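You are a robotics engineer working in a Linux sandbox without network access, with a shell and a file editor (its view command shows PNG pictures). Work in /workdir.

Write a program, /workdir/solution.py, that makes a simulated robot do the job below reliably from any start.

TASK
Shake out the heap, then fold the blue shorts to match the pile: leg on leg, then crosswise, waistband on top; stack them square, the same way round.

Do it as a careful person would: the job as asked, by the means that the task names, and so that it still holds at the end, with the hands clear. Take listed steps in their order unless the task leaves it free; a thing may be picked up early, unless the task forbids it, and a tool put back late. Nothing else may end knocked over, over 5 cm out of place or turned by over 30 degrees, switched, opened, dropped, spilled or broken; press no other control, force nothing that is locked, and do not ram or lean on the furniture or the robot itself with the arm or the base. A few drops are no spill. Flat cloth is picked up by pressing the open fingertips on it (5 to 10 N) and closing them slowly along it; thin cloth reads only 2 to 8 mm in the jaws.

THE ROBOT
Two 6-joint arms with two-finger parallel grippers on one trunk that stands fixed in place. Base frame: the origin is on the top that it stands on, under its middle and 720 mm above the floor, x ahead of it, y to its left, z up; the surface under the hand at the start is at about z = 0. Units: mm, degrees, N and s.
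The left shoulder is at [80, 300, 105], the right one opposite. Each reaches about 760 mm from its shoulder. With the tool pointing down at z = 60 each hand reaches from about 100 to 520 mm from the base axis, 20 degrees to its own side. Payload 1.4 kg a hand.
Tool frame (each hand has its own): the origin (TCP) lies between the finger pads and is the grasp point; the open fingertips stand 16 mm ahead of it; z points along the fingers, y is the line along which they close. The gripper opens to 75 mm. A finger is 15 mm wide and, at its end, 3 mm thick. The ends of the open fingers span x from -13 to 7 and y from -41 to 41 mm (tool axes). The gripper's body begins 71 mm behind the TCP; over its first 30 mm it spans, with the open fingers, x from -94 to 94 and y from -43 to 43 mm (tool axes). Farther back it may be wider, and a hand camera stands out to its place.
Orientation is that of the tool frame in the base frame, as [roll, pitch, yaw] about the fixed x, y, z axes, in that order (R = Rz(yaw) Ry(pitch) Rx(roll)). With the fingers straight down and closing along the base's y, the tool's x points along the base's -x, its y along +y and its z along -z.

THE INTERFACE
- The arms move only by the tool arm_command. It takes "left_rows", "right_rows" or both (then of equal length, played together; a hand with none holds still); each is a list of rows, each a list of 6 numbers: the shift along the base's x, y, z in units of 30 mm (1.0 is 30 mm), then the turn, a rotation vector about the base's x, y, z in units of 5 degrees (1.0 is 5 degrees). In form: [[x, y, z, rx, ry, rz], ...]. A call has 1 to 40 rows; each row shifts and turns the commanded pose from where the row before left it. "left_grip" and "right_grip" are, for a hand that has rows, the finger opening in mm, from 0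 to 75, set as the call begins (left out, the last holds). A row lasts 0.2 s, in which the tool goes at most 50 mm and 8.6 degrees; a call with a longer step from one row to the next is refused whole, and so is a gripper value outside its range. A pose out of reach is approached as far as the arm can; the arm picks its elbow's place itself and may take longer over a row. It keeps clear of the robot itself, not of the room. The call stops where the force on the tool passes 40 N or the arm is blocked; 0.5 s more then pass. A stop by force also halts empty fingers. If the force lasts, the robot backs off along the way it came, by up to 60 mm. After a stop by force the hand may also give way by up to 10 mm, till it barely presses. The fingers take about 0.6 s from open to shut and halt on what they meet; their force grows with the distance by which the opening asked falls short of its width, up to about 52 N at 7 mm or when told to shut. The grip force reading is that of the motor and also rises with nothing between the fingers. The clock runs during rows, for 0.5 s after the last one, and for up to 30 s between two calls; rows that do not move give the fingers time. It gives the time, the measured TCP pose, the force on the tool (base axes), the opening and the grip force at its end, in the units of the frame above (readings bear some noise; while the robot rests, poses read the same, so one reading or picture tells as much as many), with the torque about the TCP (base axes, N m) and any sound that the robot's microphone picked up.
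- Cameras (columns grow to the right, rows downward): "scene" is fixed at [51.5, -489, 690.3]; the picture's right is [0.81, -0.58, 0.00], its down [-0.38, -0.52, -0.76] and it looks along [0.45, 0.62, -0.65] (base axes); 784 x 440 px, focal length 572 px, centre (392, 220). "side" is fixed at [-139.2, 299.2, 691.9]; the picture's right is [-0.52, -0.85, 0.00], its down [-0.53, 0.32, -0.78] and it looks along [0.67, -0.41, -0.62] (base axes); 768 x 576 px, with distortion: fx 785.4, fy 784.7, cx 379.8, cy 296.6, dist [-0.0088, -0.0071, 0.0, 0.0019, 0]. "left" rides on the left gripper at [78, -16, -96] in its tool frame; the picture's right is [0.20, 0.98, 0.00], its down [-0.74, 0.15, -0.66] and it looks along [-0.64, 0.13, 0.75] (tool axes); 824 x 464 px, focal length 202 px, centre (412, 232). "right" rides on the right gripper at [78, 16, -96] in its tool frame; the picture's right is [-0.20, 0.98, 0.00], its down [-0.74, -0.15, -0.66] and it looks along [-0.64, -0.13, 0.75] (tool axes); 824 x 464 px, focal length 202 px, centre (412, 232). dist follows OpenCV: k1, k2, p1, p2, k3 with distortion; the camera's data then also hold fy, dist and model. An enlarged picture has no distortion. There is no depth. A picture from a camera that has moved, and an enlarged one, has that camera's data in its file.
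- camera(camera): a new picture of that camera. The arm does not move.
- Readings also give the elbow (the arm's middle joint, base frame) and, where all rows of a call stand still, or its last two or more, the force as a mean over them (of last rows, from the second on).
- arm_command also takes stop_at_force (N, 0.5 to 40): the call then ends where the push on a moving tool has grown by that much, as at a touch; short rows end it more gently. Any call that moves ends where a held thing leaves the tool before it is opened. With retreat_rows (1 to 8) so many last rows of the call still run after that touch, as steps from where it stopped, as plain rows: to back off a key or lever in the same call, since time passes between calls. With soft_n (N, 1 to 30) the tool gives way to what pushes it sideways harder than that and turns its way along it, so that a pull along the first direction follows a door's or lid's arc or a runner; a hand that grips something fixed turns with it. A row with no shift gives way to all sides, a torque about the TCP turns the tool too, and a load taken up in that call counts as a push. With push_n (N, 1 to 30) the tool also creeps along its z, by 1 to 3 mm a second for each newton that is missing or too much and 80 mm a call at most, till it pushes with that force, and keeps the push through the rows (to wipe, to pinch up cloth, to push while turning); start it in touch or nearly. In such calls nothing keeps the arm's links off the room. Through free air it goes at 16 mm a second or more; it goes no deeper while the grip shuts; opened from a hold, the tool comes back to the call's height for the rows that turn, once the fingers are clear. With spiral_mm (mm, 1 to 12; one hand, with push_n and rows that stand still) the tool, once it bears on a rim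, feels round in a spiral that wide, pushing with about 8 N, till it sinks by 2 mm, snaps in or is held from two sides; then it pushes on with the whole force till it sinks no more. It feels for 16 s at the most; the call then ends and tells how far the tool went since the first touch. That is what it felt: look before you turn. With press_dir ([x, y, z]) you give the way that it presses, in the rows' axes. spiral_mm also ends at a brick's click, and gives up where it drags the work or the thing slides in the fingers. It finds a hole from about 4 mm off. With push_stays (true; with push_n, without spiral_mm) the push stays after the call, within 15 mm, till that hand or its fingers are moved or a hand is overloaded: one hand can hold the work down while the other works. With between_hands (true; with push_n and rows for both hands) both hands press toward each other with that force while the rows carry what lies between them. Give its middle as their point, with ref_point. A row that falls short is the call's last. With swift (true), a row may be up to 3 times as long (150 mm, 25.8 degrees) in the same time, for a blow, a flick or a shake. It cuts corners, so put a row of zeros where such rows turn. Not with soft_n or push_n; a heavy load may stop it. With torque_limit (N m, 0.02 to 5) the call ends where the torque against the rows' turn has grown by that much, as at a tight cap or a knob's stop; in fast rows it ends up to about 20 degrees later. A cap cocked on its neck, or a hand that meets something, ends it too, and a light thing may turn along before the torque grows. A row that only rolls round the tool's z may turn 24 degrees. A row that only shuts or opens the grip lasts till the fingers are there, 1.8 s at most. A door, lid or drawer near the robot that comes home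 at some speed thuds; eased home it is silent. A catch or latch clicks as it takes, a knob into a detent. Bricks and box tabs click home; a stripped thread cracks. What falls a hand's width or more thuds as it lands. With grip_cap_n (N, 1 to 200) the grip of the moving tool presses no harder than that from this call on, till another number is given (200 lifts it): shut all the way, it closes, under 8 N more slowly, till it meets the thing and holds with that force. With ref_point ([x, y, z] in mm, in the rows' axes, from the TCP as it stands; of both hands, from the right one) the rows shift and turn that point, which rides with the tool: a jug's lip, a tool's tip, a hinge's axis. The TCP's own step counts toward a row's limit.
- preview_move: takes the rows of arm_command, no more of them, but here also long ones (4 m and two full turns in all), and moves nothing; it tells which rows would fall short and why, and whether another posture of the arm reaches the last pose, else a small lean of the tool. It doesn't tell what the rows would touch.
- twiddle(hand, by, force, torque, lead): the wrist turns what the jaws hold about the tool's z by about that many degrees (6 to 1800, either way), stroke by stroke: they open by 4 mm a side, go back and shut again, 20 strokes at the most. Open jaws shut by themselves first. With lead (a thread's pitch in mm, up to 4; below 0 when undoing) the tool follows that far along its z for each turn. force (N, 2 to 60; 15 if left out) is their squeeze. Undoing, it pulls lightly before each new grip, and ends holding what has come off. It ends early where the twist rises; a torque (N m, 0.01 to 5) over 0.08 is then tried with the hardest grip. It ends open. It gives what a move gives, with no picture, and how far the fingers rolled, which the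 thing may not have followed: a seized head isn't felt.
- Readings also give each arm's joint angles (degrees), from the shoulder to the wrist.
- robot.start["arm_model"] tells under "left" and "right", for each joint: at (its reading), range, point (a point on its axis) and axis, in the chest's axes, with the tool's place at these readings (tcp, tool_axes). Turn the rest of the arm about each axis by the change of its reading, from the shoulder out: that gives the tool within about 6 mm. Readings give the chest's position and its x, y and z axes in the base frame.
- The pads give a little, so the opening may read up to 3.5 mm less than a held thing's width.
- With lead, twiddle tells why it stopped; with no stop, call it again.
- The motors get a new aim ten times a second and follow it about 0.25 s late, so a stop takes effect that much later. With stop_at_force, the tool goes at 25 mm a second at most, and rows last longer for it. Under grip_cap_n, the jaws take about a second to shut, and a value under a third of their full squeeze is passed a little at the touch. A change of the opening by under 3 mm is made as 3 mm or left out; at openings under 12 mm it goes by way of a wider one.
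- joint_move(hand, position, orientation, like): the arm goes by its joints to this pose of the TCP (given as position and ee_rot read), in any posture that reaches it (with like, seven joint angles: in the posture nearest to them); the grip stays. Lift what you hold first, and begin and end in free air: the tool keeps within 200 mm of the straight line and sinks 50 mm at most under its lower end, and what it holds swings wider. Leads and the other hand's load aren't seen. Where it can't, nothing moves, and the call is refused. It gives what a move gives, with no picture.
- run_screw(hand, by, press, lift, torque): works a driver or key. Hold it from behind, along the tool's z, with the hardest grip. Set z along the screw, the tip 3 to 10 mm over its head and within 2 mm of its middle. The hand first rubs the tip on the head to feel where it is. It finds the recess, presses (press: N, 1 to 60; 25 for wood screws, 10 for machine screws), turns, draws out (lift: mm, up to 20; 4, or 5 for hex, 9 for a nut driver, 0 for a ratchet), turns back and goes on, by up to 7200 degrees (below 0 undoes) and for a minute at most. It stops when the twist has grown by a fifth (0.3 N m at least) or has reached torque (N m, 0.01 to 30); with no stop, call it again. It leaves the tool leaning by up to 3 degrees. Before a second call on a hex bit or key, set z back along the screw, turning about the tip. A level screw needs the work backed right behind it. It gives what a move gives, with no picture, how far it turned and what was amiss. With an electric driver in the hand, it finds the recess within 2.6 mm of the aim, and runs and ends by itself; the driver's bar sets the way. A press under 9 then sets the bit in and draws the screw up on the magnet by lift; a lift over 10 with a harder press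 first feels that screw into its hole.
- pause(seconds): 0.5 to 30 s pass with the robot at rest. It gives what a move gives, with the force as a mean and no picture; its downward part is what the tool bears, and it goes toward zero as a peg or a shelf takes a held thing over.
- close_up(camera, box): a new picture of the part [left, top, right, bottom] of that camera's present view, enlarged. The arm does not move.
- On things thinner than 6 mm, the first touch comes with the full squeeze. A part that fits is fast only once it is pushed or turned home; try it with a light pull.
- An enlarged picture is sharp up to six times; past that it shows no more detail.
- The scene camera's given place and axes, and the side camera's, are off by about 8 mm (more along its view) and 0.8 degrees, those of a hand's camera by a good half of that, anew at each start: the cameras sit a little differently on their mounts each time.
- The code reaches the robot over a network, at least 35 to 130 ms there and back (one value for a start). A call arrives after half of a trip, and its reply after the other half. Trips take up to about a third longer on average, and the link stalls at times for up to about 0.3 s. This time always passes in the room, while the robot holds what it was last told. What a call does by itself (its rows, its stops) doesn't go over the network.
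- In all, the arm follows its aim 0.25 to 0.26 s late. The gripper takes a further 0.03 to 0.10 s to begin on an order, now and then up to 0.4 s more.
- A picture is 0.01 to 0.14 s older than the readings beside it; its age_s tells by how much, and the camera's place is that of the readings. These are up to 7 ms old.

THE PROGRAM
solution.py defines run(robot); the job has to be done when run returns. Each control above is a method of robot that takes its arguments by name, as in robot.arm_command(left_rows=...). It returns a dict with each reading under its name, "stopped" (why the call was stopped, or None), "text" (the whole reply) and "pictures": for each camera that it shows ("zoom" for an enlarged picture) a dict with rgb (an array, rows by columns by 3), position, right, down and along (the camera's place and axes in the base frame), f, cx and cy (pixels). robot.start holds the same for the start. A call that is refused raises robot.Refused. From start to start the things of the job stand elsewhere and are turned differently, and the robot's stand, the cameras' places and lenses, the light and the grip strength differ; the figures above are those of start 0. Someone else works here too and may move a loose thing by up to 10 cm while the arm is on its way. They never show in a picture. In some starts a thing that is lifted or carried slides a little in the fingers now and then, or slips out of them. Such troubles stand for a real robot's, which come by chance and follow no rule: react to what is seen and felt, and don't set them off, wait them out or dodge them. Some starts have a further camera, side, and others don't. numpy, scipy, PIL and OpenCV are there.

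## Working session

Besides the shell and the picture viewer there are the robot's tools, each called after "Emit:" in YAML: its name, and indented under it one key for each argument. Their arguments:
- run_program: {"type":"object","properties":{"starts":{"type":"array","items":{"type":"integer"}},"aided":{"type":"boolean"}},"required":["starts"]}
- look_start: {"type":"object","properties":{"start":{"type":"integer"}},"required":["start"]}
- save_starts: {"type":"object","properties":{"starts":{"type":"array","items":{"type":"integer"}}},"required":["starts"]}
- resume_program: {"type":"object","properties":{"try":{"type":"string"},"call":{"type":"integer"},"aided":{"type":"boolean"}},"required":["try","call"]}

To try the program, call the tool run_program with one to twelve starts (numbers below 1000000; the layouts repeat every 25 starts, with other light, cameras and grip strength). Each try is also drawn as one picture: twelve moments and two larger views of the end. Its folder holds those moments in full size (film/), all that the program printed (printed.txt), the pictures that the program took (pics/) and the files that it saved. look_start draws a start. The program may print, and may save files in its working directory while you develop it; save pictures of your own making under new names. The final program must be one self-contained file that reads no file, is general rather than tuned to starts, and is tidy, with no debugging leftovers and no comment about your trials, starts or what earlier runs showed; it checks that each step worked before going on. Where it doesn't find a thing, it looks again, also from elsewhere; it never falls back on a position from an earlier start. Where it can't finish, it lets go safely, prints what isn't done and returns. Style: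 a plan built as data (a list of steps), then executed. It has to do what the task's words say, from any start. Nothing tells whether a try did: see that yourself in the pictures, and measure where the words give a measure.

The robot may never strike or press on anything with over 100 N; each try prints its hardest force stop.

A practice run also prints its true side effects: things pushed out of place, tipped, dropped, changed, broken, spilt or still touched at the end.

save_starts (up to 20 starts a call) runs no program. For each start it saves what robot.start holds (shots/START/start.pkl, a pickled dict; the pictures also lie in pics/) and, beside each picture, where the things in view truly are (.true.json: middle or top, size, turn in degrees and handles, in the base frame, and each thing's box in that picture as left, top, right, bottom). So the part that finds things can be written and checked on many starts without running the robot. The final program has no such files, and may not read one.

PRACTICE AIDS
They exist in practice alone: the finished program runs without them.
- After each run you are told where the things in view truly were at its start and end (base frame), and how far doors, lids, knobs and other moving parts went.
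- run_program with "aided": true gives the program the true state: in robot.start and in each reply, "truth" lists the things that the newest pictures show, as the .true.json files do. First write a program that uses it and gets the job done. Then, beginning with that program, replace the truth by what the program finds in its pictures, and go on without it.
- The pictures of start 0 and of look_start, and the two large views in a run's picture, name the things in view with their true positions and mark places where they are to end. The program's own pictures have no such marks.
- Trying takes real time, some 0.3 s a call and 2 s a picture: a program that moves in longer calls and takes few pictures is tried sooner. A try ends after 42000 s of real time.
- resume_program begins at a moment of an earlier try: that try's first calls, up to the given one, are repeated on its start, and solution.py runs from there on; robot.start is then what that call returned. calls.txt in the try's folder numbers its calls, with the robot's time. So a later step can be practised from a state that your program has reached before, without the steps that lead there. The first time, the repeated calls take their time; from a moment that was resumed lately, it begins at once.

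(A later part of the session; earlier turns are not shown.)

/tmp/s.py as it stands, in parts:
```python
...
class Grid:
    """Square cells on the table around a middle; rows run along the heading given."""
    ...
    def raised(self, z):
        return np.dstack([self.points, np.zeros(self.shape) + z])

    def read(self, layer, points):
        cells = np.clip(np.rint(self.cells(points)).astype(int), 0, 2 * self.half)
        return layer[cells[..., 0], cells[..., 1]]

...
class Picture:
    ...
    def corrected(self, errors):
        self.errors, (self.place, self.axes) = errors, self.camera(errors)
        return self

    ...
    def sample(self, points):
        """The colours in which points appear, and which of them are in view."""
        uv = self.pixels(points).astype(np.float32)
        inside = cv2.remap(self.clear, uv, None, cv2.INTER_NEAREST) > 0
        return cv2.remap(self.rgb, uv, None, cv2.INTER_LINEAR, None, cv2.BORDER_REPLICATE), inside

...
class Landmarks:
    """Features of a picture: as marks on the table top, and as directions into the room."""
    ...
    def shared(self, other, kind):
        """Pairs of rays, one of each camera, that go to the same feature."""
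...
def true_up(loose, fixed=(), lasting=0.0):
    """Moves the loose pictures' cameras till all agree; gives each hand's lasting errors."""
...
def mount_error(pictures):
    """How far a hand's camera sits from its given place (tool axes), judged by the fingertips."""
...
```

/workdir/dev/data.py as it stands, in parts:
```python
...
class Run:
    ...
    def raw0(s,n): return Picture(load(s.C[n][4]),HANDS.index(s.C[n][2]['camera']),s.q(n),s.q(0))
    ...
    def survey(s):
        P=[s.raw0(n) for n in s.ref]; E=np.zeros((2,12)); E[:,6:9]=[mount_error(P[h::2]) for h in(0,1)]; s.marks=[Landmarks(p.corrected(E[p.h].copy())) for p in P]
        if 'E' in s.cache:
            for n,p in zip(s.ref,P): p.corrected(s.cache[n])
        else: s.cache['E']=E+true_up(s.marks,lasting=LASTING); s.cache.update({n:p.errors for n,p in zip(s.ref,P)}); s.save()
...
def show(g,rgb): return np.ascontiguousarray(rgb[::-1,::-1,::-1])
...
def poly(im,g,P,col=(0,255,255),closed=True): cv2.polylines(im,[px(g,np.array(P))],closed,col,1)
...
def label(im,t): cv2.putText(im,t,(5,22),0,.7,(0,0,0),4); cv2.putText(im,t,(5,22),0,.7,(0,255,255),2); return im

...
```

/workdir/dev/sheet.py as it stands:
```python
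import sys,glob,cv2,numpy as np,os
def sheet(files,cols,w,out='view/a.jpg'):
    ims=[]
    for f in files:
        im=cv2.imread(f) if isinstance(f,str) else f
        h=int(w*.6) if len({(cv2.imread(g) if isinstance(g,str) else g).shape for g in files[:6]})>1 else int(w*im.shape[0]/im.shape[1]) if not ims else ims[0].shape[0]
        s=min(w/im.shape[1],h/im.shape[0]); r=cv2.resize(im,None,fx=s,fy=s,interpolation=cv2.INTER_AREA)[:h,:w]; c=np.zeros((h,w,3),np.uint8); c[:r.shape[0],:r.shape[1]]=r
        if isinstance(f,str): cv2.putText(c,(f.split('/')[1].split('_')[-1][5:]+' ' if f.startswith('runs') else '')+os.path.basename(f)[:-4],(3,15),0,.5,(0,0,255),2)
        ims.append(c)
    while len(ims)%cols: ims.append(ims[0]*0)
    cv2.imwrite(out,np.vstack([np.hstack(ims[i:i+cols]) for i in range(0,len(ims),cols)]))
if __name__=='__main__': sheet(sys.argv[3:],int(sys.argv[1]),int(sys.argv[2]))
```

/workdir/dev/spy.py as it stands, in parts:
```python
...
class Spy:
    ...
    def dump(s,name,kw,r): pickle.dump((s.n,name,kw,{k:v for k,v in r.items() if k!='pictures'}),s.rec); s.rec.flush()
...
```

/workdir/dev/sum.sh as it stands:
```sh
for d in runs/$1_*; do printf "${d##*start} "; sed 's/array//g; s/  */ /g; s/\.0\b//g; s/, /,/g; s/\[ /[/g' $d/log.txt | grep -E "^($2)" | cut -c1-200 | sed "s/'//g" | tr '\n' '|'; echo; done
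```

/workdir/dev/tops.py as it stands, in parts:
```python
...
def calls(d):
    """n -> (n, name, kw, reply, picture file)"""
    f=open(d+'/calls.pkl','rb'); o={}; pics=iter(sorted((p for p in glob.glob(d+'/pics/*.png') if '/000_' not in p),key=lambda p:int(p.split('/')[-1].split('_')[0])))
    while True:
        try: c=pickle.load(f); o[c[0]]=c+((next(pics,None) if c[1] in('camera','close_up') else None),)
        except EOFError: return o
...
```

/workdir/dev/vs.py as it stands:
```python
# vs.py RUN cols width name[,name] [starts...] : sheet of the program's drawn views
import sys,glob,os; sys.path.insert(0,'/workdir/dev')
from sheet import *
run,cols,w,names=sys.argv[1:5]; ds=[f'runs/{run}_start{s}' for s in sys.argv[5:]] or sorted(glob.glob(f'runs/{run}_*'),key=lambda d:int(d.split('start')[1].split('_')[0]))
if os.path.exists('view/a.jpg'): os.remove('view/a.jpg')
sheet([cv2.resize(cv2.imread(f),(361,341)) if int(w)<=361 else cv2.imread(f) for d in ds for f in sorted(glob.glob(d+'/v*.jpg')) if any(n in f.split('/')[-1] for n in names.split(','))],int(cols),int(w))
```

View /workdir/view/a.jpg

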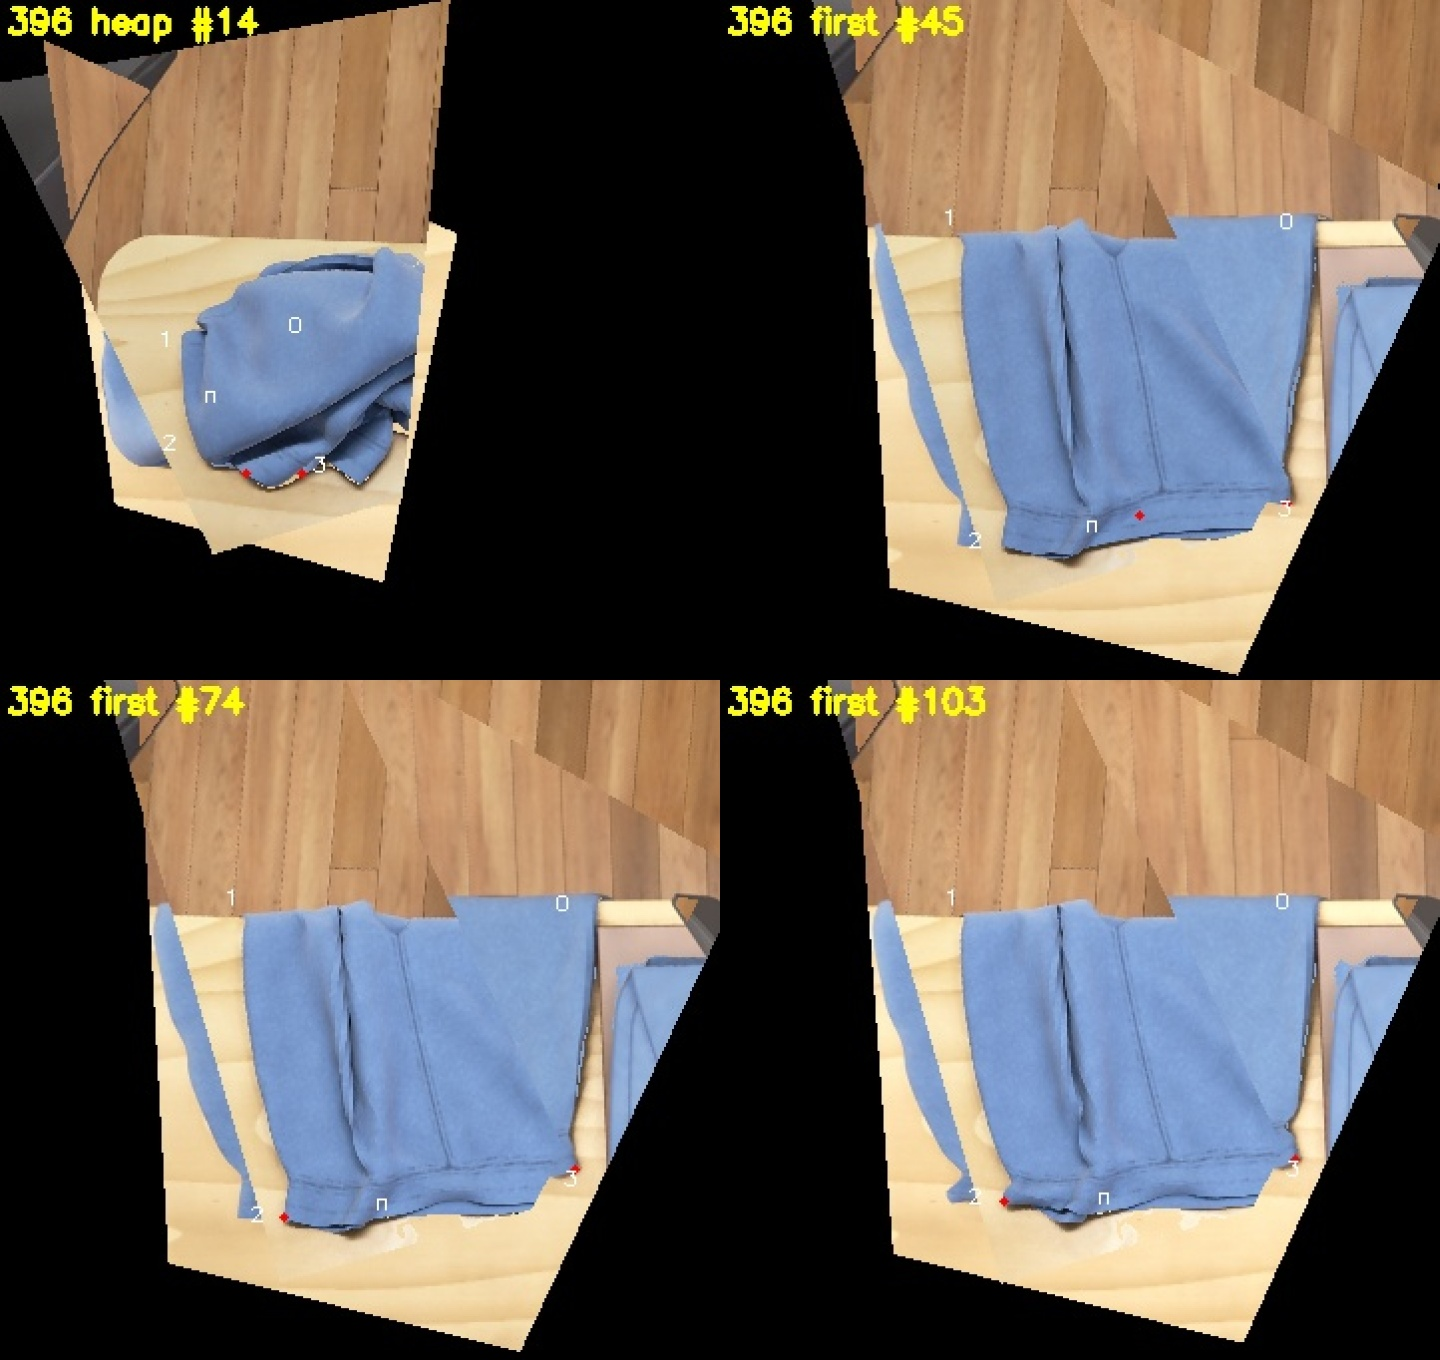

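```bash
cd /workdir; cat src/d_cal.py; sh dev/sum.sh 043 "agree" | sed 's/np.float64//g; s/agree//g; s/[()]//g' | cut -c1-150; sh dev/sum.sh 042 "agree" | sed 's/np.float64//g; s/agree//g; s/[()]//g' | cut -c1-100
```

```text
# ---------------------------------------------------------------------------- truing the cameras

GRIPPER_OUTLINE = np.array([[345, 180], [480, 180], [625, 300], [560, 464], [265, 464], [200, 300]])
# The likely errors of a hand's camera: those that last, and those of a single picture.
LASTING = np.array([0.5, 0.25, 0.25, 2.1, 1.4, 2.7, 1.2, 1.2, 1.5, 0.3, 0.3, 0.3])
PASSING = np.array([0.19, 0.2, 0.05, 0.05, 0.38, 0.2, 1.0, 1.0, 1.0, 0.08, 0.08, 0.08])


class Landmarks:
    """Features of a picture: as marks on the table top, and as directions into the room."""

    TABLE = Grid((250, -150), (550, 750), 2.0).raised(0)
    AROUND, ABOVE = np.meshgrid(np.arange(-180, 180, 0.25), np.radians(np.arange(-55, 35, 0.25)))
    ROOM = 1e6 * np.dstack([along(AROUND), np.tan(ABOVE)])

    def __init__(self, picture):
        self.picture = picture
        self.grey = cv2.GaussianBlur(np.log(picture.rgb @ np.float32([0.5, 0.3, 0.2]) + 20),
                                     (0, 0), 0.7)
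        free = cv2.fillPoly(np.ones(self.grey.shape, np.uint8), [GRIPPER_OUTLINE], 0)
        cloth = grown(blurred(blueness(picture.rgb), 2) - picture.wood_blue > 0.43, 2)
        self.kinds = [self.find(self.TABLE, free & ~cloth), self.find(self.ROOM, free)]

    def find(self, points, free):
        uv = self.picture.pixels(points).astype(np.float32)
        free = cv2.erode(cv2.remap(free, uv, None, cv2.INTER_NEAREST), np.ones((15, 15)))
        x, y, width, height = cv2.boundingRect(free)
        if min(width, height) < 30:
            return None
        uv, free = uv[y:y + height, x:x + width], free[y:y + height, x:x + width]
        flat = cv2.remap(self.grey, uv, None, cv2.INTER_LINEAR, None, cv2.BORDER_REPLICATE)
        flat -= cv2.GaussianBlur(flat, (0, 0), 12)
        flat /= np.sqrt(cv2.GaussianBlur(flat * flat, (0, 0), 12)) + 0.02
        flat = np.clip(128 + 60 * flat, 0, 255).astype(np.uint8)
        sift = cv2.SIFT_create(1200, contrastThreshold=0.02, edgeThreshold=12)
        keys = list({key.pt: key for key in sift.detect(flat, free)}.values())
        if len(keys) < 10:
            return None
        for key in keys:
            key.angle = 0
        keys, looks = sift.compute(flat, keys)
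        spots = np.float32([key.pt for key in keys])
        rays = self.picture.rays(cv2.remap(uv, spots[None], None, cv2.INTER_LINEAR)[0])
        return spots + np.float32([x, y]), unit(np.sqrt(looks)).astype(np.float32), rays

    def shared(self, other, kind):
        """Pairs of rays, one of each camera, that go to the same feature."""
        a, b = self.kinds[kind], other.kinds[kind]
        if a is None or b is None:
            return np.zeros((0, 2, 3))
        unlike = 2 - 2 * a[1] @ b[1].T
        unlike[cdist(a[0], b[0]) > (75, 100)[kind]] = 0.9
        match, (best, second) = unlike.argmin(1), np.partition(unlike, 1, axis=1)[:, :2].T
        good = (unlike.argmin(0)[match] == np.arange(len(match))) & (best < 0.6 * second)
        good = np.flatnonzero(good & (best < 0.2))
        good = good[np.argsort(best[good])[:80]]
        return np.stack([a[2][good], b[2][match[good]]], 1)


def true_up(loose, fixed=(), lasting=0.0):
    """Moves the loose pictures' cameras till all agree; gives each hand's lasting errors."""
    marks, pictures = [*loose, *fixed], [mark.picture for mark in loose]
    pairs = [(i, j) for i in range(len(loose)) for j in range(i + 1, len(marks))]
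    ties = []
    for kind in (0, 1):
        rays = [marks[i].shared(marks[j], kind) for i, j in pairs]
        ties.append((np.repeat(pairs, [len(r) for r in rays], axis=0), np.concatenate(rays)))

    def gaps(moved=0, *camera):
        places = np.array([mark.picture.place for mark in marks])
        axes = np.array([mark.picture.axes for mark in marks])
        if camera:
            places[moved], axes[moved] = camera
        (eye, ray), (far_eye, far_ray) = [
            (places[who], np.einsum("nkij,nkj->nki", axes[who], rays)) for who, rays in ties]
        depth = -eye[..., 2] / np.minimum(ray[..., 2], -0.05)
        hits = (eye + ray * depth[..., None])[..., :2]
        planes = np.cross(far_eye[:, :1] - far_eye[:, 1:], far_ray)
        skew = (planes[:, 0] * far_ray[:, 1]).sum(1) / (norm(planes).mean(1) + 10)
        return np.vstack([(hits[:, 0] - hits[:, 1]) / (0.005 * norm(depth))[:, None],
                          np.outer(skew / 0.003, [1, 0])])

    owners = np.eye(2)[:, [picture.h for picture in pictures]]
    effect = np.vstack([np.kron(owners, lasting * np.eye(12)),
                        np.kron(np.eye(len(loose)), np.diag(PASSING))])
    x = np.zeros(len(effect))
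    for scale in (25, 20, 14, 10, 7, 5, 3, 2, 2, 1.4, 1, 1):
        gap = gaps()
        weight = 1 / (1 + (gap ** 2).sum(1, keepdims=True) / scale ** 2)
        slope = effect @ [((gaps(i, *camera) - gap) * weight).ravel() / 1e-3
                          for i, picture in enumerate(pictures)
                          for camera in zip(*picture.camera(picture.errors + 1e-3 * np.eye(12)))]
        pull = slope @ (gap * weight).ravel() + x
        step = -np.linalg.solve(slope @ slope.T + np.eye(len(x)), pull)
        x += step
        for picture, change in zip(pictures, (step @ effect).reshape(-1, 12)):
            picture.corrected(picture.errors + change)
    tied, agreeing = np.vstack([who for who, _ in ties]), norm(gaps()) < 2
    for i, picture in enumerate(pictures):
        picture.agreement = agreeing[(tied == i).any(1)].sum() / ((tied == i).sum() + 5)
    return lasting * x[:24].reshape(2, 12)


# The ends of the left hand's open fingers in its pictures, as pixels from their tips.
FINGER_ENDS = np.array([[[-1, 0], [1, 0], [2, 8], [-1, 26], [-22, 26]],
                        [[-1, 0], [1, 0], [18, 26], [-8, 26], [-6, 10]]])


def mount_error(pictures):
    """How far a hand's camera sits from its given place (tool axes), judged by the fingertips."""
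    last, h = pictures[-1], pictures[-1].h
    light = np.log(np.max([picture.rgb.max(-1) for picture in pictures], 0) + np.float32(40))
    tips, axes, _ = skeleton(last.q)
    ends = tips[h] + np.array([[5, -39.4, 0], [5, 39.4, 0]]) @ axes[h].T
    across, gaps = [], []
    for end, shape in zip(ends, FINGER_ENDS[::-1] * [-1, 1] if h else FINGER_ENDS):
        wedge = cv2.fillPoly(np.ones((36, 49), np.float32), [np.int32(shape + [24, 9])], 0)
        u, v = np.rint(last.pixels(end)).astype(int)
        likeness = cv2.matchTemplate(light[v - 34:v + 52, u - 49:u + 50], wedge,
                                     cv2.TM_CCOEFF_NORMED, mask=np.float32(grown(wedge == 0, 4)))
        _, best, _, spot = cv2.minMaxLoc(np.nan_to_num(likeness, posinf=0))
        ray = last.axes @ last.rays(np.add(spot, (u - 25, v - 25)))
        across.append((np.eye(3) - np.outer(ray, ray)) * (best > 0.6))
        gaps.append(across[-1] @ (end - last.place))
    return np.linalg.solve(sum(across) + 0.05 * np.eye(3), sum(gaps)) @ axes[h]


375  [0.82,0.83]| [0.8,0.83]| [0.84,0.83]| [0.79,0.79]| [0.78]| [0.82,0.81]| [0.8]| [0.8,0.82]| [0.79]|
376  [0.73,0.8]| [0.84,0.8]| [0.84,0.82]| [0.81,0.88]| [0.81,0.86]| [0.78,0.86]| [0.82,0.88]| [0.78,0.81]| [0.79,0.85]| [0.76,0.83]| [0.76,0.86]| [0.7
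377  [0.82,0.91]| [0.84,0.88]| [0.83,0.86]| [0.84,0.83]| [0.78]| [0.83,0.82]| [0.81]|
378  [0.92,0.88]| [0.86,0.81]| [0.84,0.86]| [0.82,0.8]| [0.76]| [0.83,0.81]| [0.73]| [0.82,0.78]| [0.74]|
379  [0.88,0.86]| [0.87,0.88]| [0.85,0.85]| [0.85,0.88]| [0.86,0.82]| [0.77]| [0.87,0.84]| [0.78]|
380  [0.83,0.86]| [0.77,0.78]| [0.76,0.81]| [0.81,0.8]| [0.76]| [0.8,0.81]| [0.74]| [0.79,0.81]| [0.74]|
387  [0.85,0.85]| [0.8,0.85]| [0.83,0.83]| [0.78,0.79]|
394  [0.88,0.82]| [0.85,0.81]| [0.86,0.8]| [0.82,0.82]| [0.75]| [0.83,0.85]| [0.8]| [0.82,0.85]| [0.73]|
395  [0.88,0.84]| [0.87,0.81]| [0.84,0.84]| [0.82,0.79]| [0.76]| [0.85,0.79]| [0.76]|
396  [0.46,0.6]| [0.46,0.6]| [0.45,0.6]| [0.48,0.6]| [0.45,0.56]| [0.45,0.58]| [0.46,0.57]| [0.43,0.57]| [0.43,0.57]| [0.46,0.59]| [0.43,0.56]| [0.48,
398  [0.83,0.86]| [0.86,0.83]| [0.83,0.83]| [0.82,0.86]| [0.86,0.81]| [0.8]| [0.85,0.83]| [0.77]| [0.85,0.84]| [0.78]|
399  [0.85,0.86]| [0.77,0.82]| [0.79,0.8]| [0.79,0.78]| [0.76]| [0.8,0.76]| [0.74]|
381 
382 
383 
384 
385 
386 
387 
389 
390 
391 
392 
393 
```

```bash
cd /workdir; cat > dev/cv.py <<'E'
# cv.py RUN START : survey pictures from above, after calibration
import sys; sys.path.insert(0,'/workdir/dev')
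from data import *
from sheet import *
R=Run(sys.argv[1],int(sys.argv[2])); R.cache={}; R.save=lambda:0; R.survey(); print(R.cache['E'].round(1))
g=Grid((280,50),(300,600),2.0); ims=[]
for m in R.marks:
    p=m.picture; c,ok=p.sample(g.raised(0)); im=show(g,c*ok[...,None]); label(im,f'{HANDS[p.h]} {p.agreement:.2f} n={len(m.pixels) if hasattr(m,"pixels") else 0}')
    for y in range(-500,700,100): poly(im,g,[(0,y),(580,y)],(0,0,255),False)
    for x in range(0,600,100): poly(im,g,[(x,-550),(x,650)],(0,0,255),False)
    ims.append(im)
sheet(ims,2,720)
E
time python3 dev/cv.py 043 396
```

```text
[[-0.8  0.1 -0.  -1.5  1.2 -2.3 -1.2 -1.1 -0.9  0.1 -0.4 -0.2]
 [ 0.4  0.4  0.1 -3.9 -2.6 -2.7  0.2 -0.5 -1.8  0.1 -0.2 -0. ]]
real	0m1.868s
user	0m2.349s
sys	0m0.291s
```

View /workdir/view/a.jpg

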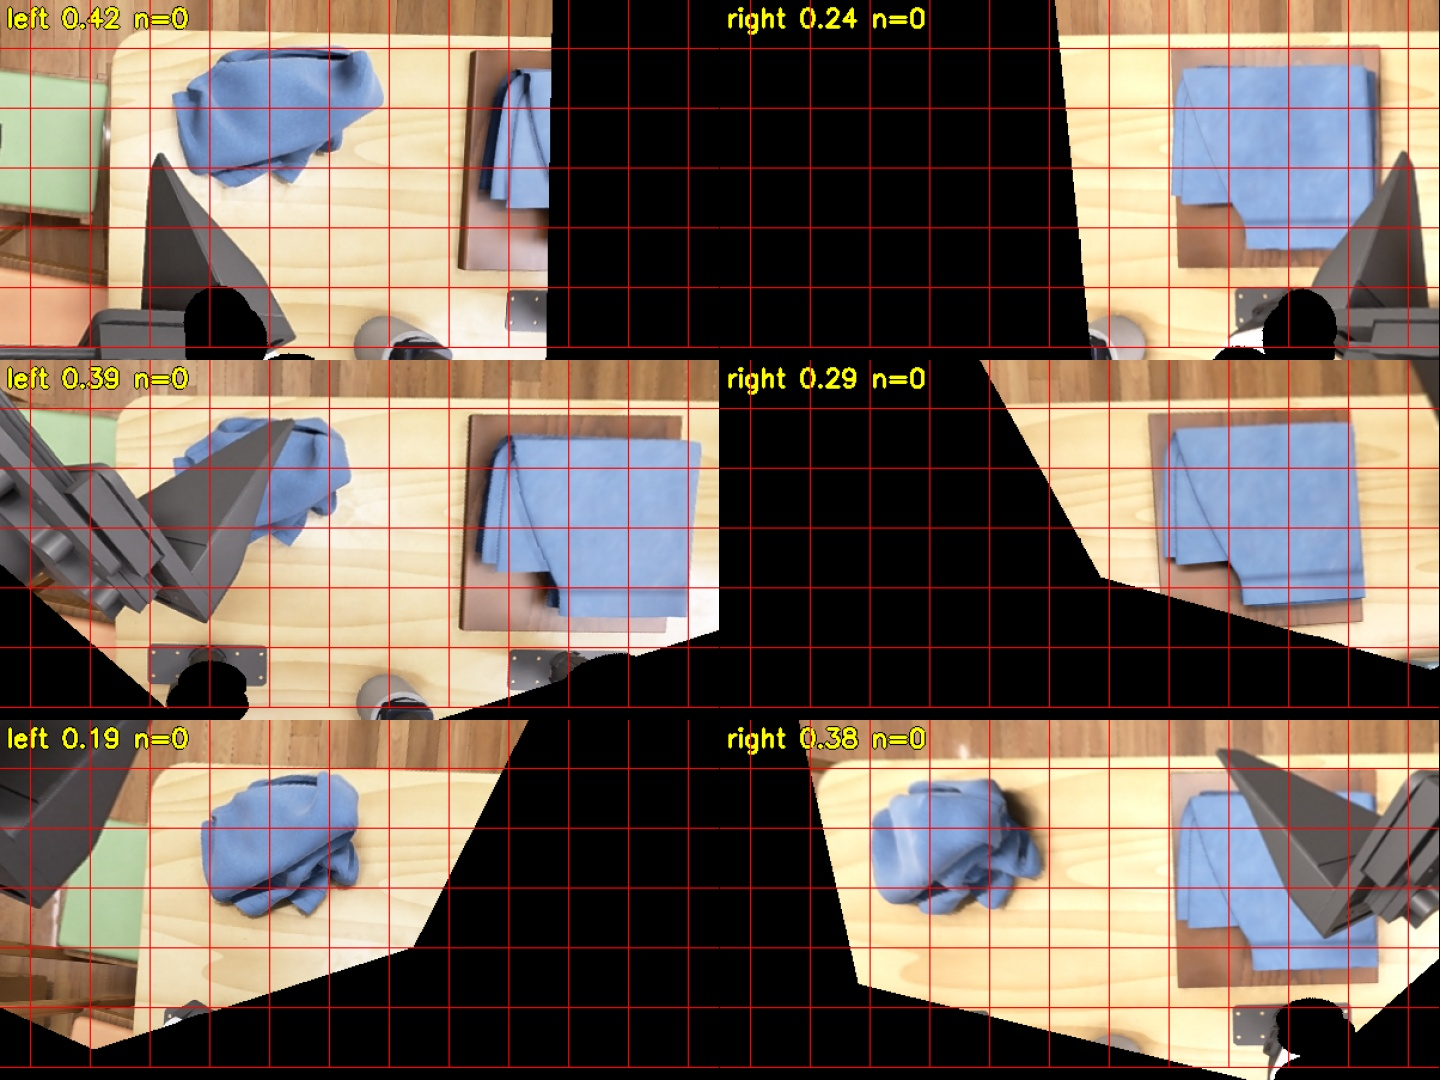

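```bash
cd /workdir; cat > /tmp/c1.py <<'E'
import sys; sys.path.insert(0,'/workdir/dev')
from data import *
def fresh(R,E0=None):
    P=[R.raw0(n) for n in R.ref[-6:]]; E=np.zeros((2,12)); E[:,6:9]=[mount_error(P[h::2]) for h in(0,1)]
    if E0 is not None: E=E+E0
    return [Landmarks(p.corrected(E[p.h].copy())) for p in P],E
if __name__=='__main__':
  for run,s in (('043',396),('043',395)):
    R=Run(run,s); M,E=fresh(R)
    for k in (0,1): print([[len(M[i].shared(M[j],k)) for j in range(i+1,6)] for i in range(5)], [0 if m.kinds[k] is None else len(m.kinds[k][0]) for m in M])
    E=E+true_up(M,lasting=LASTING); print(E.round(1),[round(m.picture.agreement,2) for m in M])
    print(np.array([(m.picture.errors-E[m.picture.h])/PASSING for m in M]).round(1))
  R=Run('043',396); rng=np.random.default_rng(0)
  for t in range(8):
    M,E=fresh(R,rng.normal(size=(2,12))*LASTING*.8); E=E+true_up(M,lasting=LASTING); print(E[:,:6].round(1).tolist(),[round(float(m.picture.agreement),2) for m in M])
E
python3 /tmp/c1.py
```

```text
[[17, 44, 5, 10, 32], [24, 12, 9, 53], [5, 14, 25], [80, 11], [17]] [738, 611, 545, 400, 542, 562]
[[5, 40, 0, 2, 3], [1, 0, 2, 15], [31, 59, 32], [80, 80], [39]] [795, 770, 675, 474, 455, 713]
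[[-0.8  0.1 -0.  -1.5  1.2 -2.3 -1.2 -1.1 -0.9  0.1 -0.4 -0.2]
 [ 0.4  0.4  0.1 -3.9 -2.6 -2.7  0.2 -0.5 -1.8  0.1 -0.2 -0. ]] [np.float64(0.42), np.float64(0.24), np.float64(0.39), np.float64(0.29), np.float64(0.19), np.float64(0.38)]
[[-1.2  3.1  0.9  1.  -1.5 -0.1  0.2  0.9 -0.8 -1.8 -0.9 -0.2]
 [ 0.1  3.5  1.   1.2  1.3  1.4  0.7 -0.9 -1.2  1.9 -0.7  0.8]
 [ 2.2 -1.5 -0.5 -0.6 -3.2  0.7 -0.1 -0.8  0.1  1.2 -0.6  0.4]
 [ 1.  -0.8 -0.4 -0.7 -2.7 -0.2  0.8  1.2  0.4 -1.1  0.7 -0.2]
 [-1.6 -1.4 -0.4 -0.4  4.9 -0.7  1.2  0.   0.2  0.6  1.2 -0.4]
 [-0.8 -1.6 -0.5 -0.5  1.  -1.3 -0.7  0.3 -0.  -0.7 -0.3 -0.6]]
[[12, 47, 11, 15, 27], [15, 8, 5, 34], [20, 22, 33], [32, 28], [14]] [622, 565, 530, 360, 448, 587]
[[3, 13, 0, 1, 1], [5, 1, 1, 10], [47, 62, 45], [80, 56], [26]] [790, 758, 659, 417, 419, 606]
[[ 0.3 -0.   0.  -0.2  0.4  5.2 -0.9  1.4 -4.4  0.2 -0.1  0.1]
 [ 0.3 -0.  -0.1 -2.  -0.1  0.2 -0.1 -2.7 -0.2  0.1  0.  -0. ]] [np.float64(0.67), np.float64(0.52), np.float64(0.76), np.float64(0.75), np.float64(0.72), np.float64(0.77)]
[[-0.6  0.6  0.2  0.2  0.6  0.   0.   0.2  0.  -0.4  0.1 -0. ]
 [ 0.1  0.1 -0.  -0.  -0.2 -0.2 -0.3  0.  -0.3  0.2 -0.  -0.1]
 [ 0.9 -0.3 -0.1 -0.1 -0.4 -0.3  0.1 -0.2 -0.   0.4 -0.1 -0.1]
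 [ 0.1 -0.5 -0.1 -0.1 -0.2  0.2 -0.1 -0.1 -0.2 -0.1 -0.   0.1]
 [-0.2 -0.4 -0.1 -0.1 -0.1  0.4 -0.2 -0.   0.   0.2 -0.1  0.2]
 [-0.   0.2  0.1  0.1  0.4  0.  -0.   0.1  0.5 -0.   0.   0. ]]
[[-0.1, 0.1, 0.2, 0.1, -1.5, -1.7], [-0.6, 0.1, -0.2, -1.4, -0.8, -3.8]] [0.48, 0.32, 0.65, 0.63, 0.53, 0.68]
[[-0.1, 0.1, -0.1, 1.1, -2.0, -1.5], [0.0, 0.1, 0.2, -1.2, 0.1, -4.1]] [0.53, 0.28, 0.7, 0.74, 0.7, 0.65]
[[0.3, 0.3, 0.1, 0.7, -1.5, -1.2], [0.2, -0.1, 0.4, -1.1, 0.0, -3.9]] [0.55, 0.48, 0.71, 0.66, 0.6, 0.75]
[[0.1, 0.0, 0.5, 0.4, -1.9, -1.1], [-0.0, 0.1, 0.1, -1.0, -0.1, -3.8]] [0.52, 0.31, 0.66, 0.73, 0.68, 0.67]
[[0.0, -0.0, -0.2, 1.0, -1.8, -1.5], [-0.3, 0.2, -0.1, -1.3, -0.1, -3.9]] [0.56, 0.37, 0.68, 0.69, 0.61, 0.69]
[[0.1, 0.3, 0.1, 0.7, -2.0, -1.6], [0.3, 0.3, -0.0, -1.1, 0.3, -3.4]] [0.6, 0.33, 0.7, 0.69, 0.69, 0.62]
[[0.1, 0.1, -0.3, 1.0, -2.0, -1.1], [0.3, 0.2, -0.1, -1.1, -0.1, -3.1]] [0.54, 0.54, 0.75, 0.64, 0.61, 0.77]
[[-0.4, 0.2, 0.2, -1.2, 1.2, -1.9], [0.5, 0.1, 0.3, -3.1, -2.4, -2.5]] [0.45, 0.24, 0.42, 0.24, 0.14, 0.43]
```

```bash
cd /workdir; nproc; cat > /tmp/c2.py <<'E'
import sys; sys.path.insert(0,'/tmp')
from c1 import *
from multiprocessing import Pool
cv2.setNumThreads(1)
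def one(a):
    try:
        R=Run(*a); rng=np.random.default_rng(0); out=[]
        if len(R.ref)<6: return None
        for t in range(4):
            M,E=fresh(R,rng.normal(size=(2,12))*LASTING*.6*(t>0)); E=E+true_up(M,lasting=LASTING); A=[m.picture.agreement for m in M]; out.append((np.mean(A),min(A),E))
        return a,out
    except Exception as e: return None
if __name__=='__main__':
    L=[(d.split('/')[-1][:3],int(d.split('start')[1])) for r in range(34,44) for d in sorted(glob.glob(f'/workdir/runs/{r:03d}_*')) if os.path.exists(d+'/calls.pkl')]
    with Pool(os.cpu_count()) as p: res=[r for r in p.map(one,L) if r]
    pickle.dump(res,open('/tmp/c2.pkl','wb')); print(len(res))
    for a,o in sorted(res,key=lambda r:r[1][0][0])[:14]: print(a,[(round(float(m),2),round(float(n),2)) for m,n,E in o], np.abs(o[0][2]-max(o,key=lambda r:r[0])[2])[:,:6].max().round(1))
    print(np.percentile([o[0][0] for a,o in res],[5,25,50,75])*100)
    print('spread of joints',np.mean([np.std([E for m,n,E in o],0)[:,:6] for a,o in res],0).round(2).tolist())
E
OMP_NUM_THREADS=1 OPENBLAS_NUM_THREADS=1 timeout 570 python3 /tmp/c2.py
```

```text
2
76
('043', 396) [(0.32, 0.19), (0.59, 0.31), (0.61, 0.41), (0.59, 0.28)] 2.7
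('035', 321) [(0.58, 0.36), (0.62, 0.34), (0.62, 0.39), (0.62, 0.32)] 0.4
('035', 346) [(0.58, 0.41), (0.61, 0.41), (0.61, 0.4), (0.65, 0.44)] 0.4
('037', 369) [(0.62, 0.44), (0.58, 0.3), (0.65, 0.46), (0.61, 0.43)] 0.3
('038', 371) [(0.63, 0.46), (0.66, 0.51), (0.66, 0.47), (0.64, 0.48)] 0.3
('040', 376) [(0.64, 0.46), (0.66, 0.46), (0.67, 0.44), (0.67, 0.51)] 0.3
('035', 301) [(0.64, 0.4), (0.66, 0.41), (0.66, 0.46), (0.69, 0.48)] 0.3
('042', 387) [(0.65, 0.54), (0.66, 0.56), (0.68, 0.52), (0.65, 0.52)] 0.3
('037', 371) [(0.65, 0.5), (0.62, 0.35), (0.65, 0.5), (0.63, 0.47)] 0.5
('043', 394) [(0.65, 0.48), (0.59, 0.33), (0.66, 0.46), (0.62, 0.44)] 0.4
('040', 401) [(0.66, 0.49), (0.64, 0.44), (0.65, 0.45), (0.67, 0.49)] 0.4
('042', 382) [(0.66, 0.49), (0.66, 0.5), (0.67, 0.49), (0.65, 0.44)] 0.3
('035', 316) [(0.66, 0.49), (0.65, 0.43), (0.68, 0.48), (0.64, 0.38)] 0.3
('036', 351) [(0.66, 0.45), (0.65, 0.47), (0.66, 0.45), (0.65, 0.47)] 0.0
[62.9 67.5 69.5 72.8]
spread of joints [[0.1, 0.06, 0.15, 0.19, 0.15, 0.13], [0.07, 0.06, 0.11, 0.06, 0.08, 0.15]]
```

```bash
cd /workdir; sh dev/sum.sh 043 "halved|grips|across|placed|overlap|end|edges" | sed 's/np.float64//g' | cut -c1-900; python3 dev/vs.py 043 5 288 half 375 376 377 378 379 380 394 395 398 399
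```

```text
375 overlap 0.9305872340425532|halved -80 7.5 [-8.9 -6.2] [465. 279.6]|grips [[254,235],[217,42]] 192 196|across -6 263 11 134|placed 2 [[227,227],[218,40]] [71. 67.]|end [[69,282,59],[120,271,44],[-10,167,60],[-17,163,40],[-5,-8,55]] quad [[264,259],[69,282],[-5,-8],[241,0]] 89 pile [1. 0.] 0 [439,-299]|end [[62,282,56],[121,274,44],[-12,167,59],[-18,163,39],[-5,-9,55]] quad [[264,261],[62,282],[-5,-9],[240,0]] 86 pile [1. 0.] 0 [439,-299]|end [[62,301,50],[117,276,44],[-13,167,58],[-18,163,37],[-5,-8,55]] quad [[264,266],[62,301],[-5,-8],[238,-1]] 77 pile [1. 0.] 0 [439,-299]|edges [-20. -15. -5. 13.]|
376 overlap 0.9253016085790885|halved -75 -0.1 [-7.9 -5.3] [484.5 281.4]|grips [[253,241],[221,56]] 182 184|across -2 270 10 139|placed 2 [[226,228],[221,49]] [69. 64.]|end [[88,245,43],[137,241,49],[-10,155,73],[-18,184,49],[-5,26,61]] quad [[250,267],[-17,192],[13,1],[250,6]] 89 pile [6. 1.] 0 [329,-240]|end [[84,249,44],[136,243,47],[-10,155,73],[-19,184,49],[-4,28,62]] quad [[241,279],[-17,193],[13,3],[247,6]] 88 pile [6. 2.] 0 [329,-241]|end [[76,254,43],[137,243,48],[-11,155,73],[-19,184,47],[-4,28,62]] quad [[236,286],[-18,193],[13,4],[253,9]] 86 pile [6. 2.] 0 [329,-241]|edges [-20. -1. -5. 3.]|
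377 overlap 0.9228277179102442|halved -82 0.5 [-4.4 -8.6] [473.4 275.8]|grips [[250,237],[213,51]] 185 186|across 0 262 12 137|placed 2 [[226,226],[216,45]] [66. 66.]|end [[66,282,42],[111,270,44],[-6,155,55],[29,144,44],[3,-9,53]] quad [[259,264],[68,296],[3,-9],[249,10]] 89 pile [0. 2.] 0 [357,-284]|end [[66,282,42],[110,270,44],[-7,154,49],[29,144,44],[3,-9,53]] quad [[261,265],[68,296],[3,-9],[251,9]] 77 pile [0. 2.] 0 [357,-284]|edges [-8. -9. -3. 7.]|
378 overlap 0.9221244268933436|halved -79 -0.3 [-3.4 -3. ] [492.6 279.1]|grips [[255,233],[226,46]] 184 189|across 0 263 12 131|placed 2 [[241,218],[230,39]] [68. 67.]|end [[78,271,54],[129,280,44],[5,143,82],[7,178,65],[8,-3,52]] quad [[76,272],[10,-7],[254,-5],[279,252]] 94 pile [2. -2.] -1 [391,-302]|end [[75,280,56],[129,280,44],[4,142,80],[7,178,65],[8,-3,52]] quad [[75,280],[10,-6],[253,-5],[283,252]] 91 pile [2. -1.] -1 [391,-303]|end [[69,290,51],[129,281,44],[1,146,75],[7,181,60],[8,-3,52]] quad [[69,290],[10,-6],[253,-5],[285,253]] 85 pile [2. -1.] -1 [391,-303]|edges [-8. -13. 9. 11.]|
379 overlap 0.9010919290746986|halved -81 0.4 [-3.3 -6.6] [489.1 280. ]|grips [[252,237],[222,53]] 181 189|across -1 266 11 136|placed 2 [[227,222],[218,48]] [78. 66.]|end [[82,280,44],[153,290,44],[16,159,100],[13,175,43],[-20,33,39]] quad [[82,282],[-22,30],[243,-4],[285,233]] 101 pile [-1. -9.] -1 [434,-359]|end [[82,280,44],[153,290,44],[10,161,87],[13,175,43],[-20,33,39]] quad [[82,282],[-22,30],[244,-8],[292,230]] 87 pile [-1. -9.] -1 [434,-359]|edges [-22. -3. 19. 21.]|
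380 overlap 0.9158020353366261|halved -81 0.6 [-5.3 -3.7] [476.1 289.4]|grips [[249,247],[227,42]] 201 200|across -3 275 9 132|placed 2 [[233,228],[223,32]] [66. 67.]|end [[59,276,52],[96,252,44],[0,150,72],[-13,151,35],[9,-21,55]] quad [[256,251],[56,273],[7,-23],[249,-5]] 87 pile [3. 0.] -1 [404,-276]|end [[51,273,50],[97,253,44],[0,149,73],[-12,151,34],[9,-21,54]] quad [[255,254],[51,273],[7,-23],[248,-6]] 86 pile [3. 0.] -1 [404,-276]|end [[47,276,46],[99,253,44],[-7,153,66],[-12,151,34],[9,-21,54]] quad [[234,274],[47,276],[7,-23],[249,-4]] 74 pile [3. 0.] -1 [404,-276]|edges [-14. -19. -5. -1.]|
387 
394 overlap 0.9265965338188684|halved -80 1.7 [-6.8 -4.7] [478.4 279.4]|grips [[257,241],[221,53]] 186 185|across 1 267 11 137|placed 2 [[232,225],[219,46]] [71. 67.]|end [[88,238,43],[131,225,44],[-13,150,75],[6,156,47],[14,-16,54]] quad [[71,256],[1,-17],[253,1],[270,253]] 87 pile [3. -5.] -1 [338,-340]|end [[84,252,43],[133,220,44],[-13,149,75],[6,156,47],[16,-16,52]] quad [[71,272],[2,-18],[252,0],[265,261]] 83 pile [3. -5.] -1 [338,-340]|end [[77,270,44],[133,220,44],[-17,151,64],[5,156,45],[16,-15,53]] quad [[69,298],[2,-17],[250,1],[269,262]] 77 pile [3. -5.] -1 [338,-340]|edges [-22. -9. 1. 21.]|
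395 overlap 0.9324417482421067|halved -82 3.3 [-5.5 -6.2] [468.1 275.7]|grips [[251,233],[217,50]] 181 184|across 1 264 12 133|placed 2 [[226,218],[216,43]] [71. 66.]|end [[85,283,50],[134,274,44],[-16,163,52],[45,136,45],[-10,-9,53]] quad [[268,249],[84,289],[-10,-9],[249,0]] 93 pile [2. -2.] -1 [394,-249]|end [[85,283,50],[134,274,44],[-17,164,44],[45,136,44],[-13,-8,51]] quad [[274,246],[84,289],[-13,-8],[247,-1]] 76 pile [2. -2.] -1 [394,-249]|edges [-16. -7. 1. 9.]|
396 
398 overlap 0.9133500417710944|halved -80 1 [-2.6 -6.1] [474.3 282.2]|grips [[258,243],[221,43]] 198 198|across -3 267 11 135|placed 2 [[232,231],[221,37]] [73. 68.]|end [[73,280,58],[107,283,44],[-2,168,64],[-15,163,41],[-9,-6,57]] quad [[73,280],[-9,-6],[247,6],[268,252]] 88 pile [2. 0.] -1 [439,-285]|end [[71,289,57],[107,284,44],[-3,168,64],[-16,162,39],[-9,-6,58]] quad [[71,289],[-9,-6],[245,6],[265,262]] 85 pile [2. 0.] -1 [439,-285]|end [[71,289,57],[107,284,44],[-4,169,63],[-16,162,39],[-9,-6,57]] quad [[71,289],[-9,-6],[243,3],[266,262]] 74 pile [2. 0.] -1 [439,-285]|edges [-24. -9. -3. 13.]|
399 overlap 0.915829018174434|halved -80 6.5 [-4.8 -2.4] [466. 276.7]|grips [[254,238],[221,60]] 176 177|across 8 265 13 136|placed 2 [[229,222],[223,49]] [70. 67.]|end [[95,294,44],[127,269,44],[-2,144,68],[28,119,44],[-4,-10,57]] quad [[267,261],[96,301],[-3,-21],[260,12]] 98 pile [2. -2.] -1 [383,-287]|end [[94,294,44],[127,269,44],[-3,145,58],[28,119,44],[-4,-10,57]] quad [[276,257],[96,301],[-3,-21],[269,18]] 83 pile [2. -2.] -1 [383,-287]|edges [-18. -25. 3. 15.]|
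```

View /workdir/view/a.jpg

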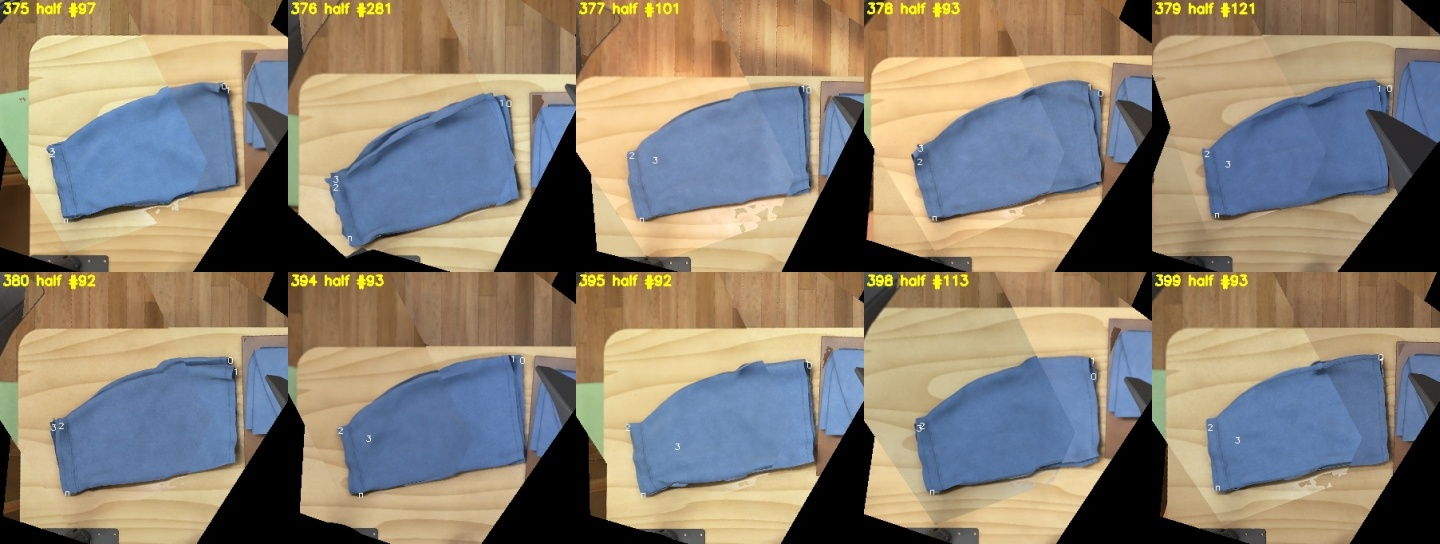

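```bash
cd /workdir; python3 - <<'E'
import glob,re,collections
out=collections.defaultdict(list)
ab={'the hands held only a part':'part','a leg lies doubled':'leg','did not catch':'miss','out of reach':'reach','were stopped':'stop','no longer lies':'moved','legs do not stay':'pair','slid out':'slid','do not lie on each':'half','an edge of':'edge','holds no cloth':'drop','did not hold the waist':'nowaist','did not get to':'get','does not show':'noshow'}
for r in range(35,44):
  for d in sorted(glob.glob(f'runs/{r:03d}_*')):
    s=int(d.split('start')[1]); t=open(d+'/printed.txt').read(); L=[]
    for l in t.splitlines():
        if l.startswith('Could not'):
            L.append(l.split()[2][:5]+':'+next((v for k,v in ab.items() if k in l),l[-30:]))
    g=[]
    for x in L:
        if g and g[-1][0]==x: g[-1][1]+=1
        else: g.append([x,1])
    out[s%25].append(f"{r}/{s}{'' if 'lie folded' in t else '!'} "+','.join(x+(f'*{n}' if n>1 else '') for x,n in g))
for k in sorted(out): print(k,' | '.join(out[k])[:330])
E
```

```text
0 35/300  | 36/350  | 39/400  | 40/375! have:edge | 40/400  | 43/375 
1 35/301  | 36/351  | 39/401  | 40/376 lay:stop | 40/401  | 43/376 sprea:part*5,sprea:stop,sprea:part*2
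2 35/302  | 36/352! sprea:nowaist,sprea:noshow*3 | 39/402 sprea:leg | 40/377 lay:miss | 43/377 
3 35/303  | 39/403  | 40/378  | 43/378 
4 35/304  | 36/354! have:edge | 39/404! sprea:part*2,have:edge | 40/379! lay:miss,lay:reach,have:edge | 40/404! sprea:leg*2,sprea:miss,lay:miss,have:edge | 43/379 sprea:miss
5 36/355  | 39/405  | 40/380 lay:stop | 40/405! have:edge | 41/380!  | 43/380 
6 35/306  | 39/406  | 42/381 
7 36/357  | 39/407  | 42/382 
8 36/358! have:edge | 39/408  | 42/383 
9 36/359! sprea:part,have:edge | 39/409! lay:get*3 | 40/409 lay:miss | 41/409!  | 42/384 
10 36/360  | 39/410! sprea:leg*2,sprea:stop,sprea:leg,sprea:miss*2 | 40/410  | 42/385 
11 36/361  | 39/411  | 42/386 
12 37/362 fold:stop | 42/387! leave:s on the pile: they lie askew.,sprea:part,sprea:miss,sprea:part*4,sprea:reach*3,sprea:stop,put:stop | 43/387! sprea:leg,sprea:than a row can; nothing moved.,sprea:reach*7,sprea:stop,put:stop
13 35/313! shake:miss*2,sprea:reach*4 | 35/338! sprea:nowaist,sprea:noshow*3 | 36/363! sprea:reach*4 | 36/388! sprea:reach*4 | 37/338! sprea:part*6
14 37/364  | 38/364!  | 42/389 sprea:leg,fold:miss
15 37/365  | 38/365!  | 42/390 
16 35/316  | 37/366  | 42/391 
17 37/367 sprea:leg*2 | 42/392 fold:miss
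18 35/318  | 37/368 sprea:leg | 42/393 
19 37/369 sprea:drop | 43/394 
20 37/370  | 43/395 
21 35/321  | 35/346  | 37/371  | 38/371!  | 43/396! sprea:miss*3,sprea:part*2,sprea:miss*3,sprea:part*2
23 37/373 lay:miss | 38/373!  | 43/398 
24 37/374  | 43/399! have:edge
```

```bash
cd /workdir; sh dev/sum.sh 043 "span|TRY|TROUBLE" | grep "^376" | tr '|' '\n' | cut -c1-120 | head -50; python3 dev/vs.py 043 4 360 heap,first 376
```

```text
376 TRY 7 {0: (1.5,38,4.8,([5.1,6.1,2.8]))}
TRY 7 {1: (1.5,50,5.5,([-3.2,7.8,5.4]))}
span 290 195
TRY 7 {0: (1.9,40,6.3,([-8.8,-2.9,8.3])),1: (1.9,40,2.2,([7.3,1.9,7.3]))}
span 301 271
TROUBLE spread the shorts by their waistband the hands held only a part of the waistband
TRY 7 {0: (1.9,40,4.4,([8.2,-5.2,5.8])),1: (1.9,40,4.4,([11. ,-0.5,4.3]))}
span 228 181
TROUBLE spread the shorts by their waistband the hands held only a part of the waistband
TRY 7 {0: (1.9,40,5.9,([10. ,2.1,4. ])),1: (1.9,40,3,([8.9,-4.1,4.8]))}
span 339 300
TROUBLE spread the shorts by their waistband the hands held only a part of the waistband
TRY 7 {0: (1.9,40,4.8,([14.9,-7.5,6. ])),1: (1.9,40,3.3,([5.8,0.6,5.4]))}
span 200 159
TROUBLE spread the shorts by their waistband the hands held only a part of the waistband
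TRY 7 {0: (1.9,40,4.8,([12.4,-5.7,5.6])),1: (1.9,40,3.3,([10. ,4.3,6.5]))}
span 172 130
TROUBLE spread the shorts by their waistband the hands held only a part of the waistband
TRY 7 {0: (1.9,40,4.4,([6.6,-4.1,4.6])),1: (1.9,40,4.1,([11.8,6.8,6.5]))}
span 184 138
TROUBLE spread the shorts by their waistband the arms were stopped (stopped in row 2 (left hand): the arm was blocked (h
TRY 7 {0: (1.9,40,4.1,([8.7,0.4,3.9])),1: (1.9,40,3.7,([13.2,5. ,5.8]))}
span 223 177
TROUBLE spread the shorts by their waistband the hands held only a part of the waistband
TRY 7 {0: (1.9,40,3,([12. ,-1.7,3.6])),1: (1.9,40,3.3,([11.1,-3.1,5.5]))}
span 263 219
TROUBLE spread the shorts by their waistband the hands held only a part of the waistband
TRY 7 {0: (1.9,40,3.3,([12.4,-3.5,1.7])),1: (1.9,40,3.3,([12. ,-0.4,3.9]))}
span 378 343
span 378 345
TRY 7 {0: (3.5,60,4.1,([7.1,-4.2,5.3])),1: (2.85,75,4.1,([3. ,0.6,7.8]))}
span 357
TRY 7 {0: (4.5,75,5.5,([-2. ,19. ,4.2])),1: (3.5,75,7,([11.9,34.4,10.5]))}
span 184 [-75. 20. 42. 85. -25. -115.] [77. 61. -15.]
TRY 7 {0: (1.5,36,2.6,([-7.5,5.7,3.3])),1: (0,30,30.3,([1.5,-0.1,-0.2]))}
TRY 7 {0: (1.5,36,1.9,([-9.9,4.8,1.9])),1: (0,30,30.3,([2.4,0.1,-0.3]))}
```

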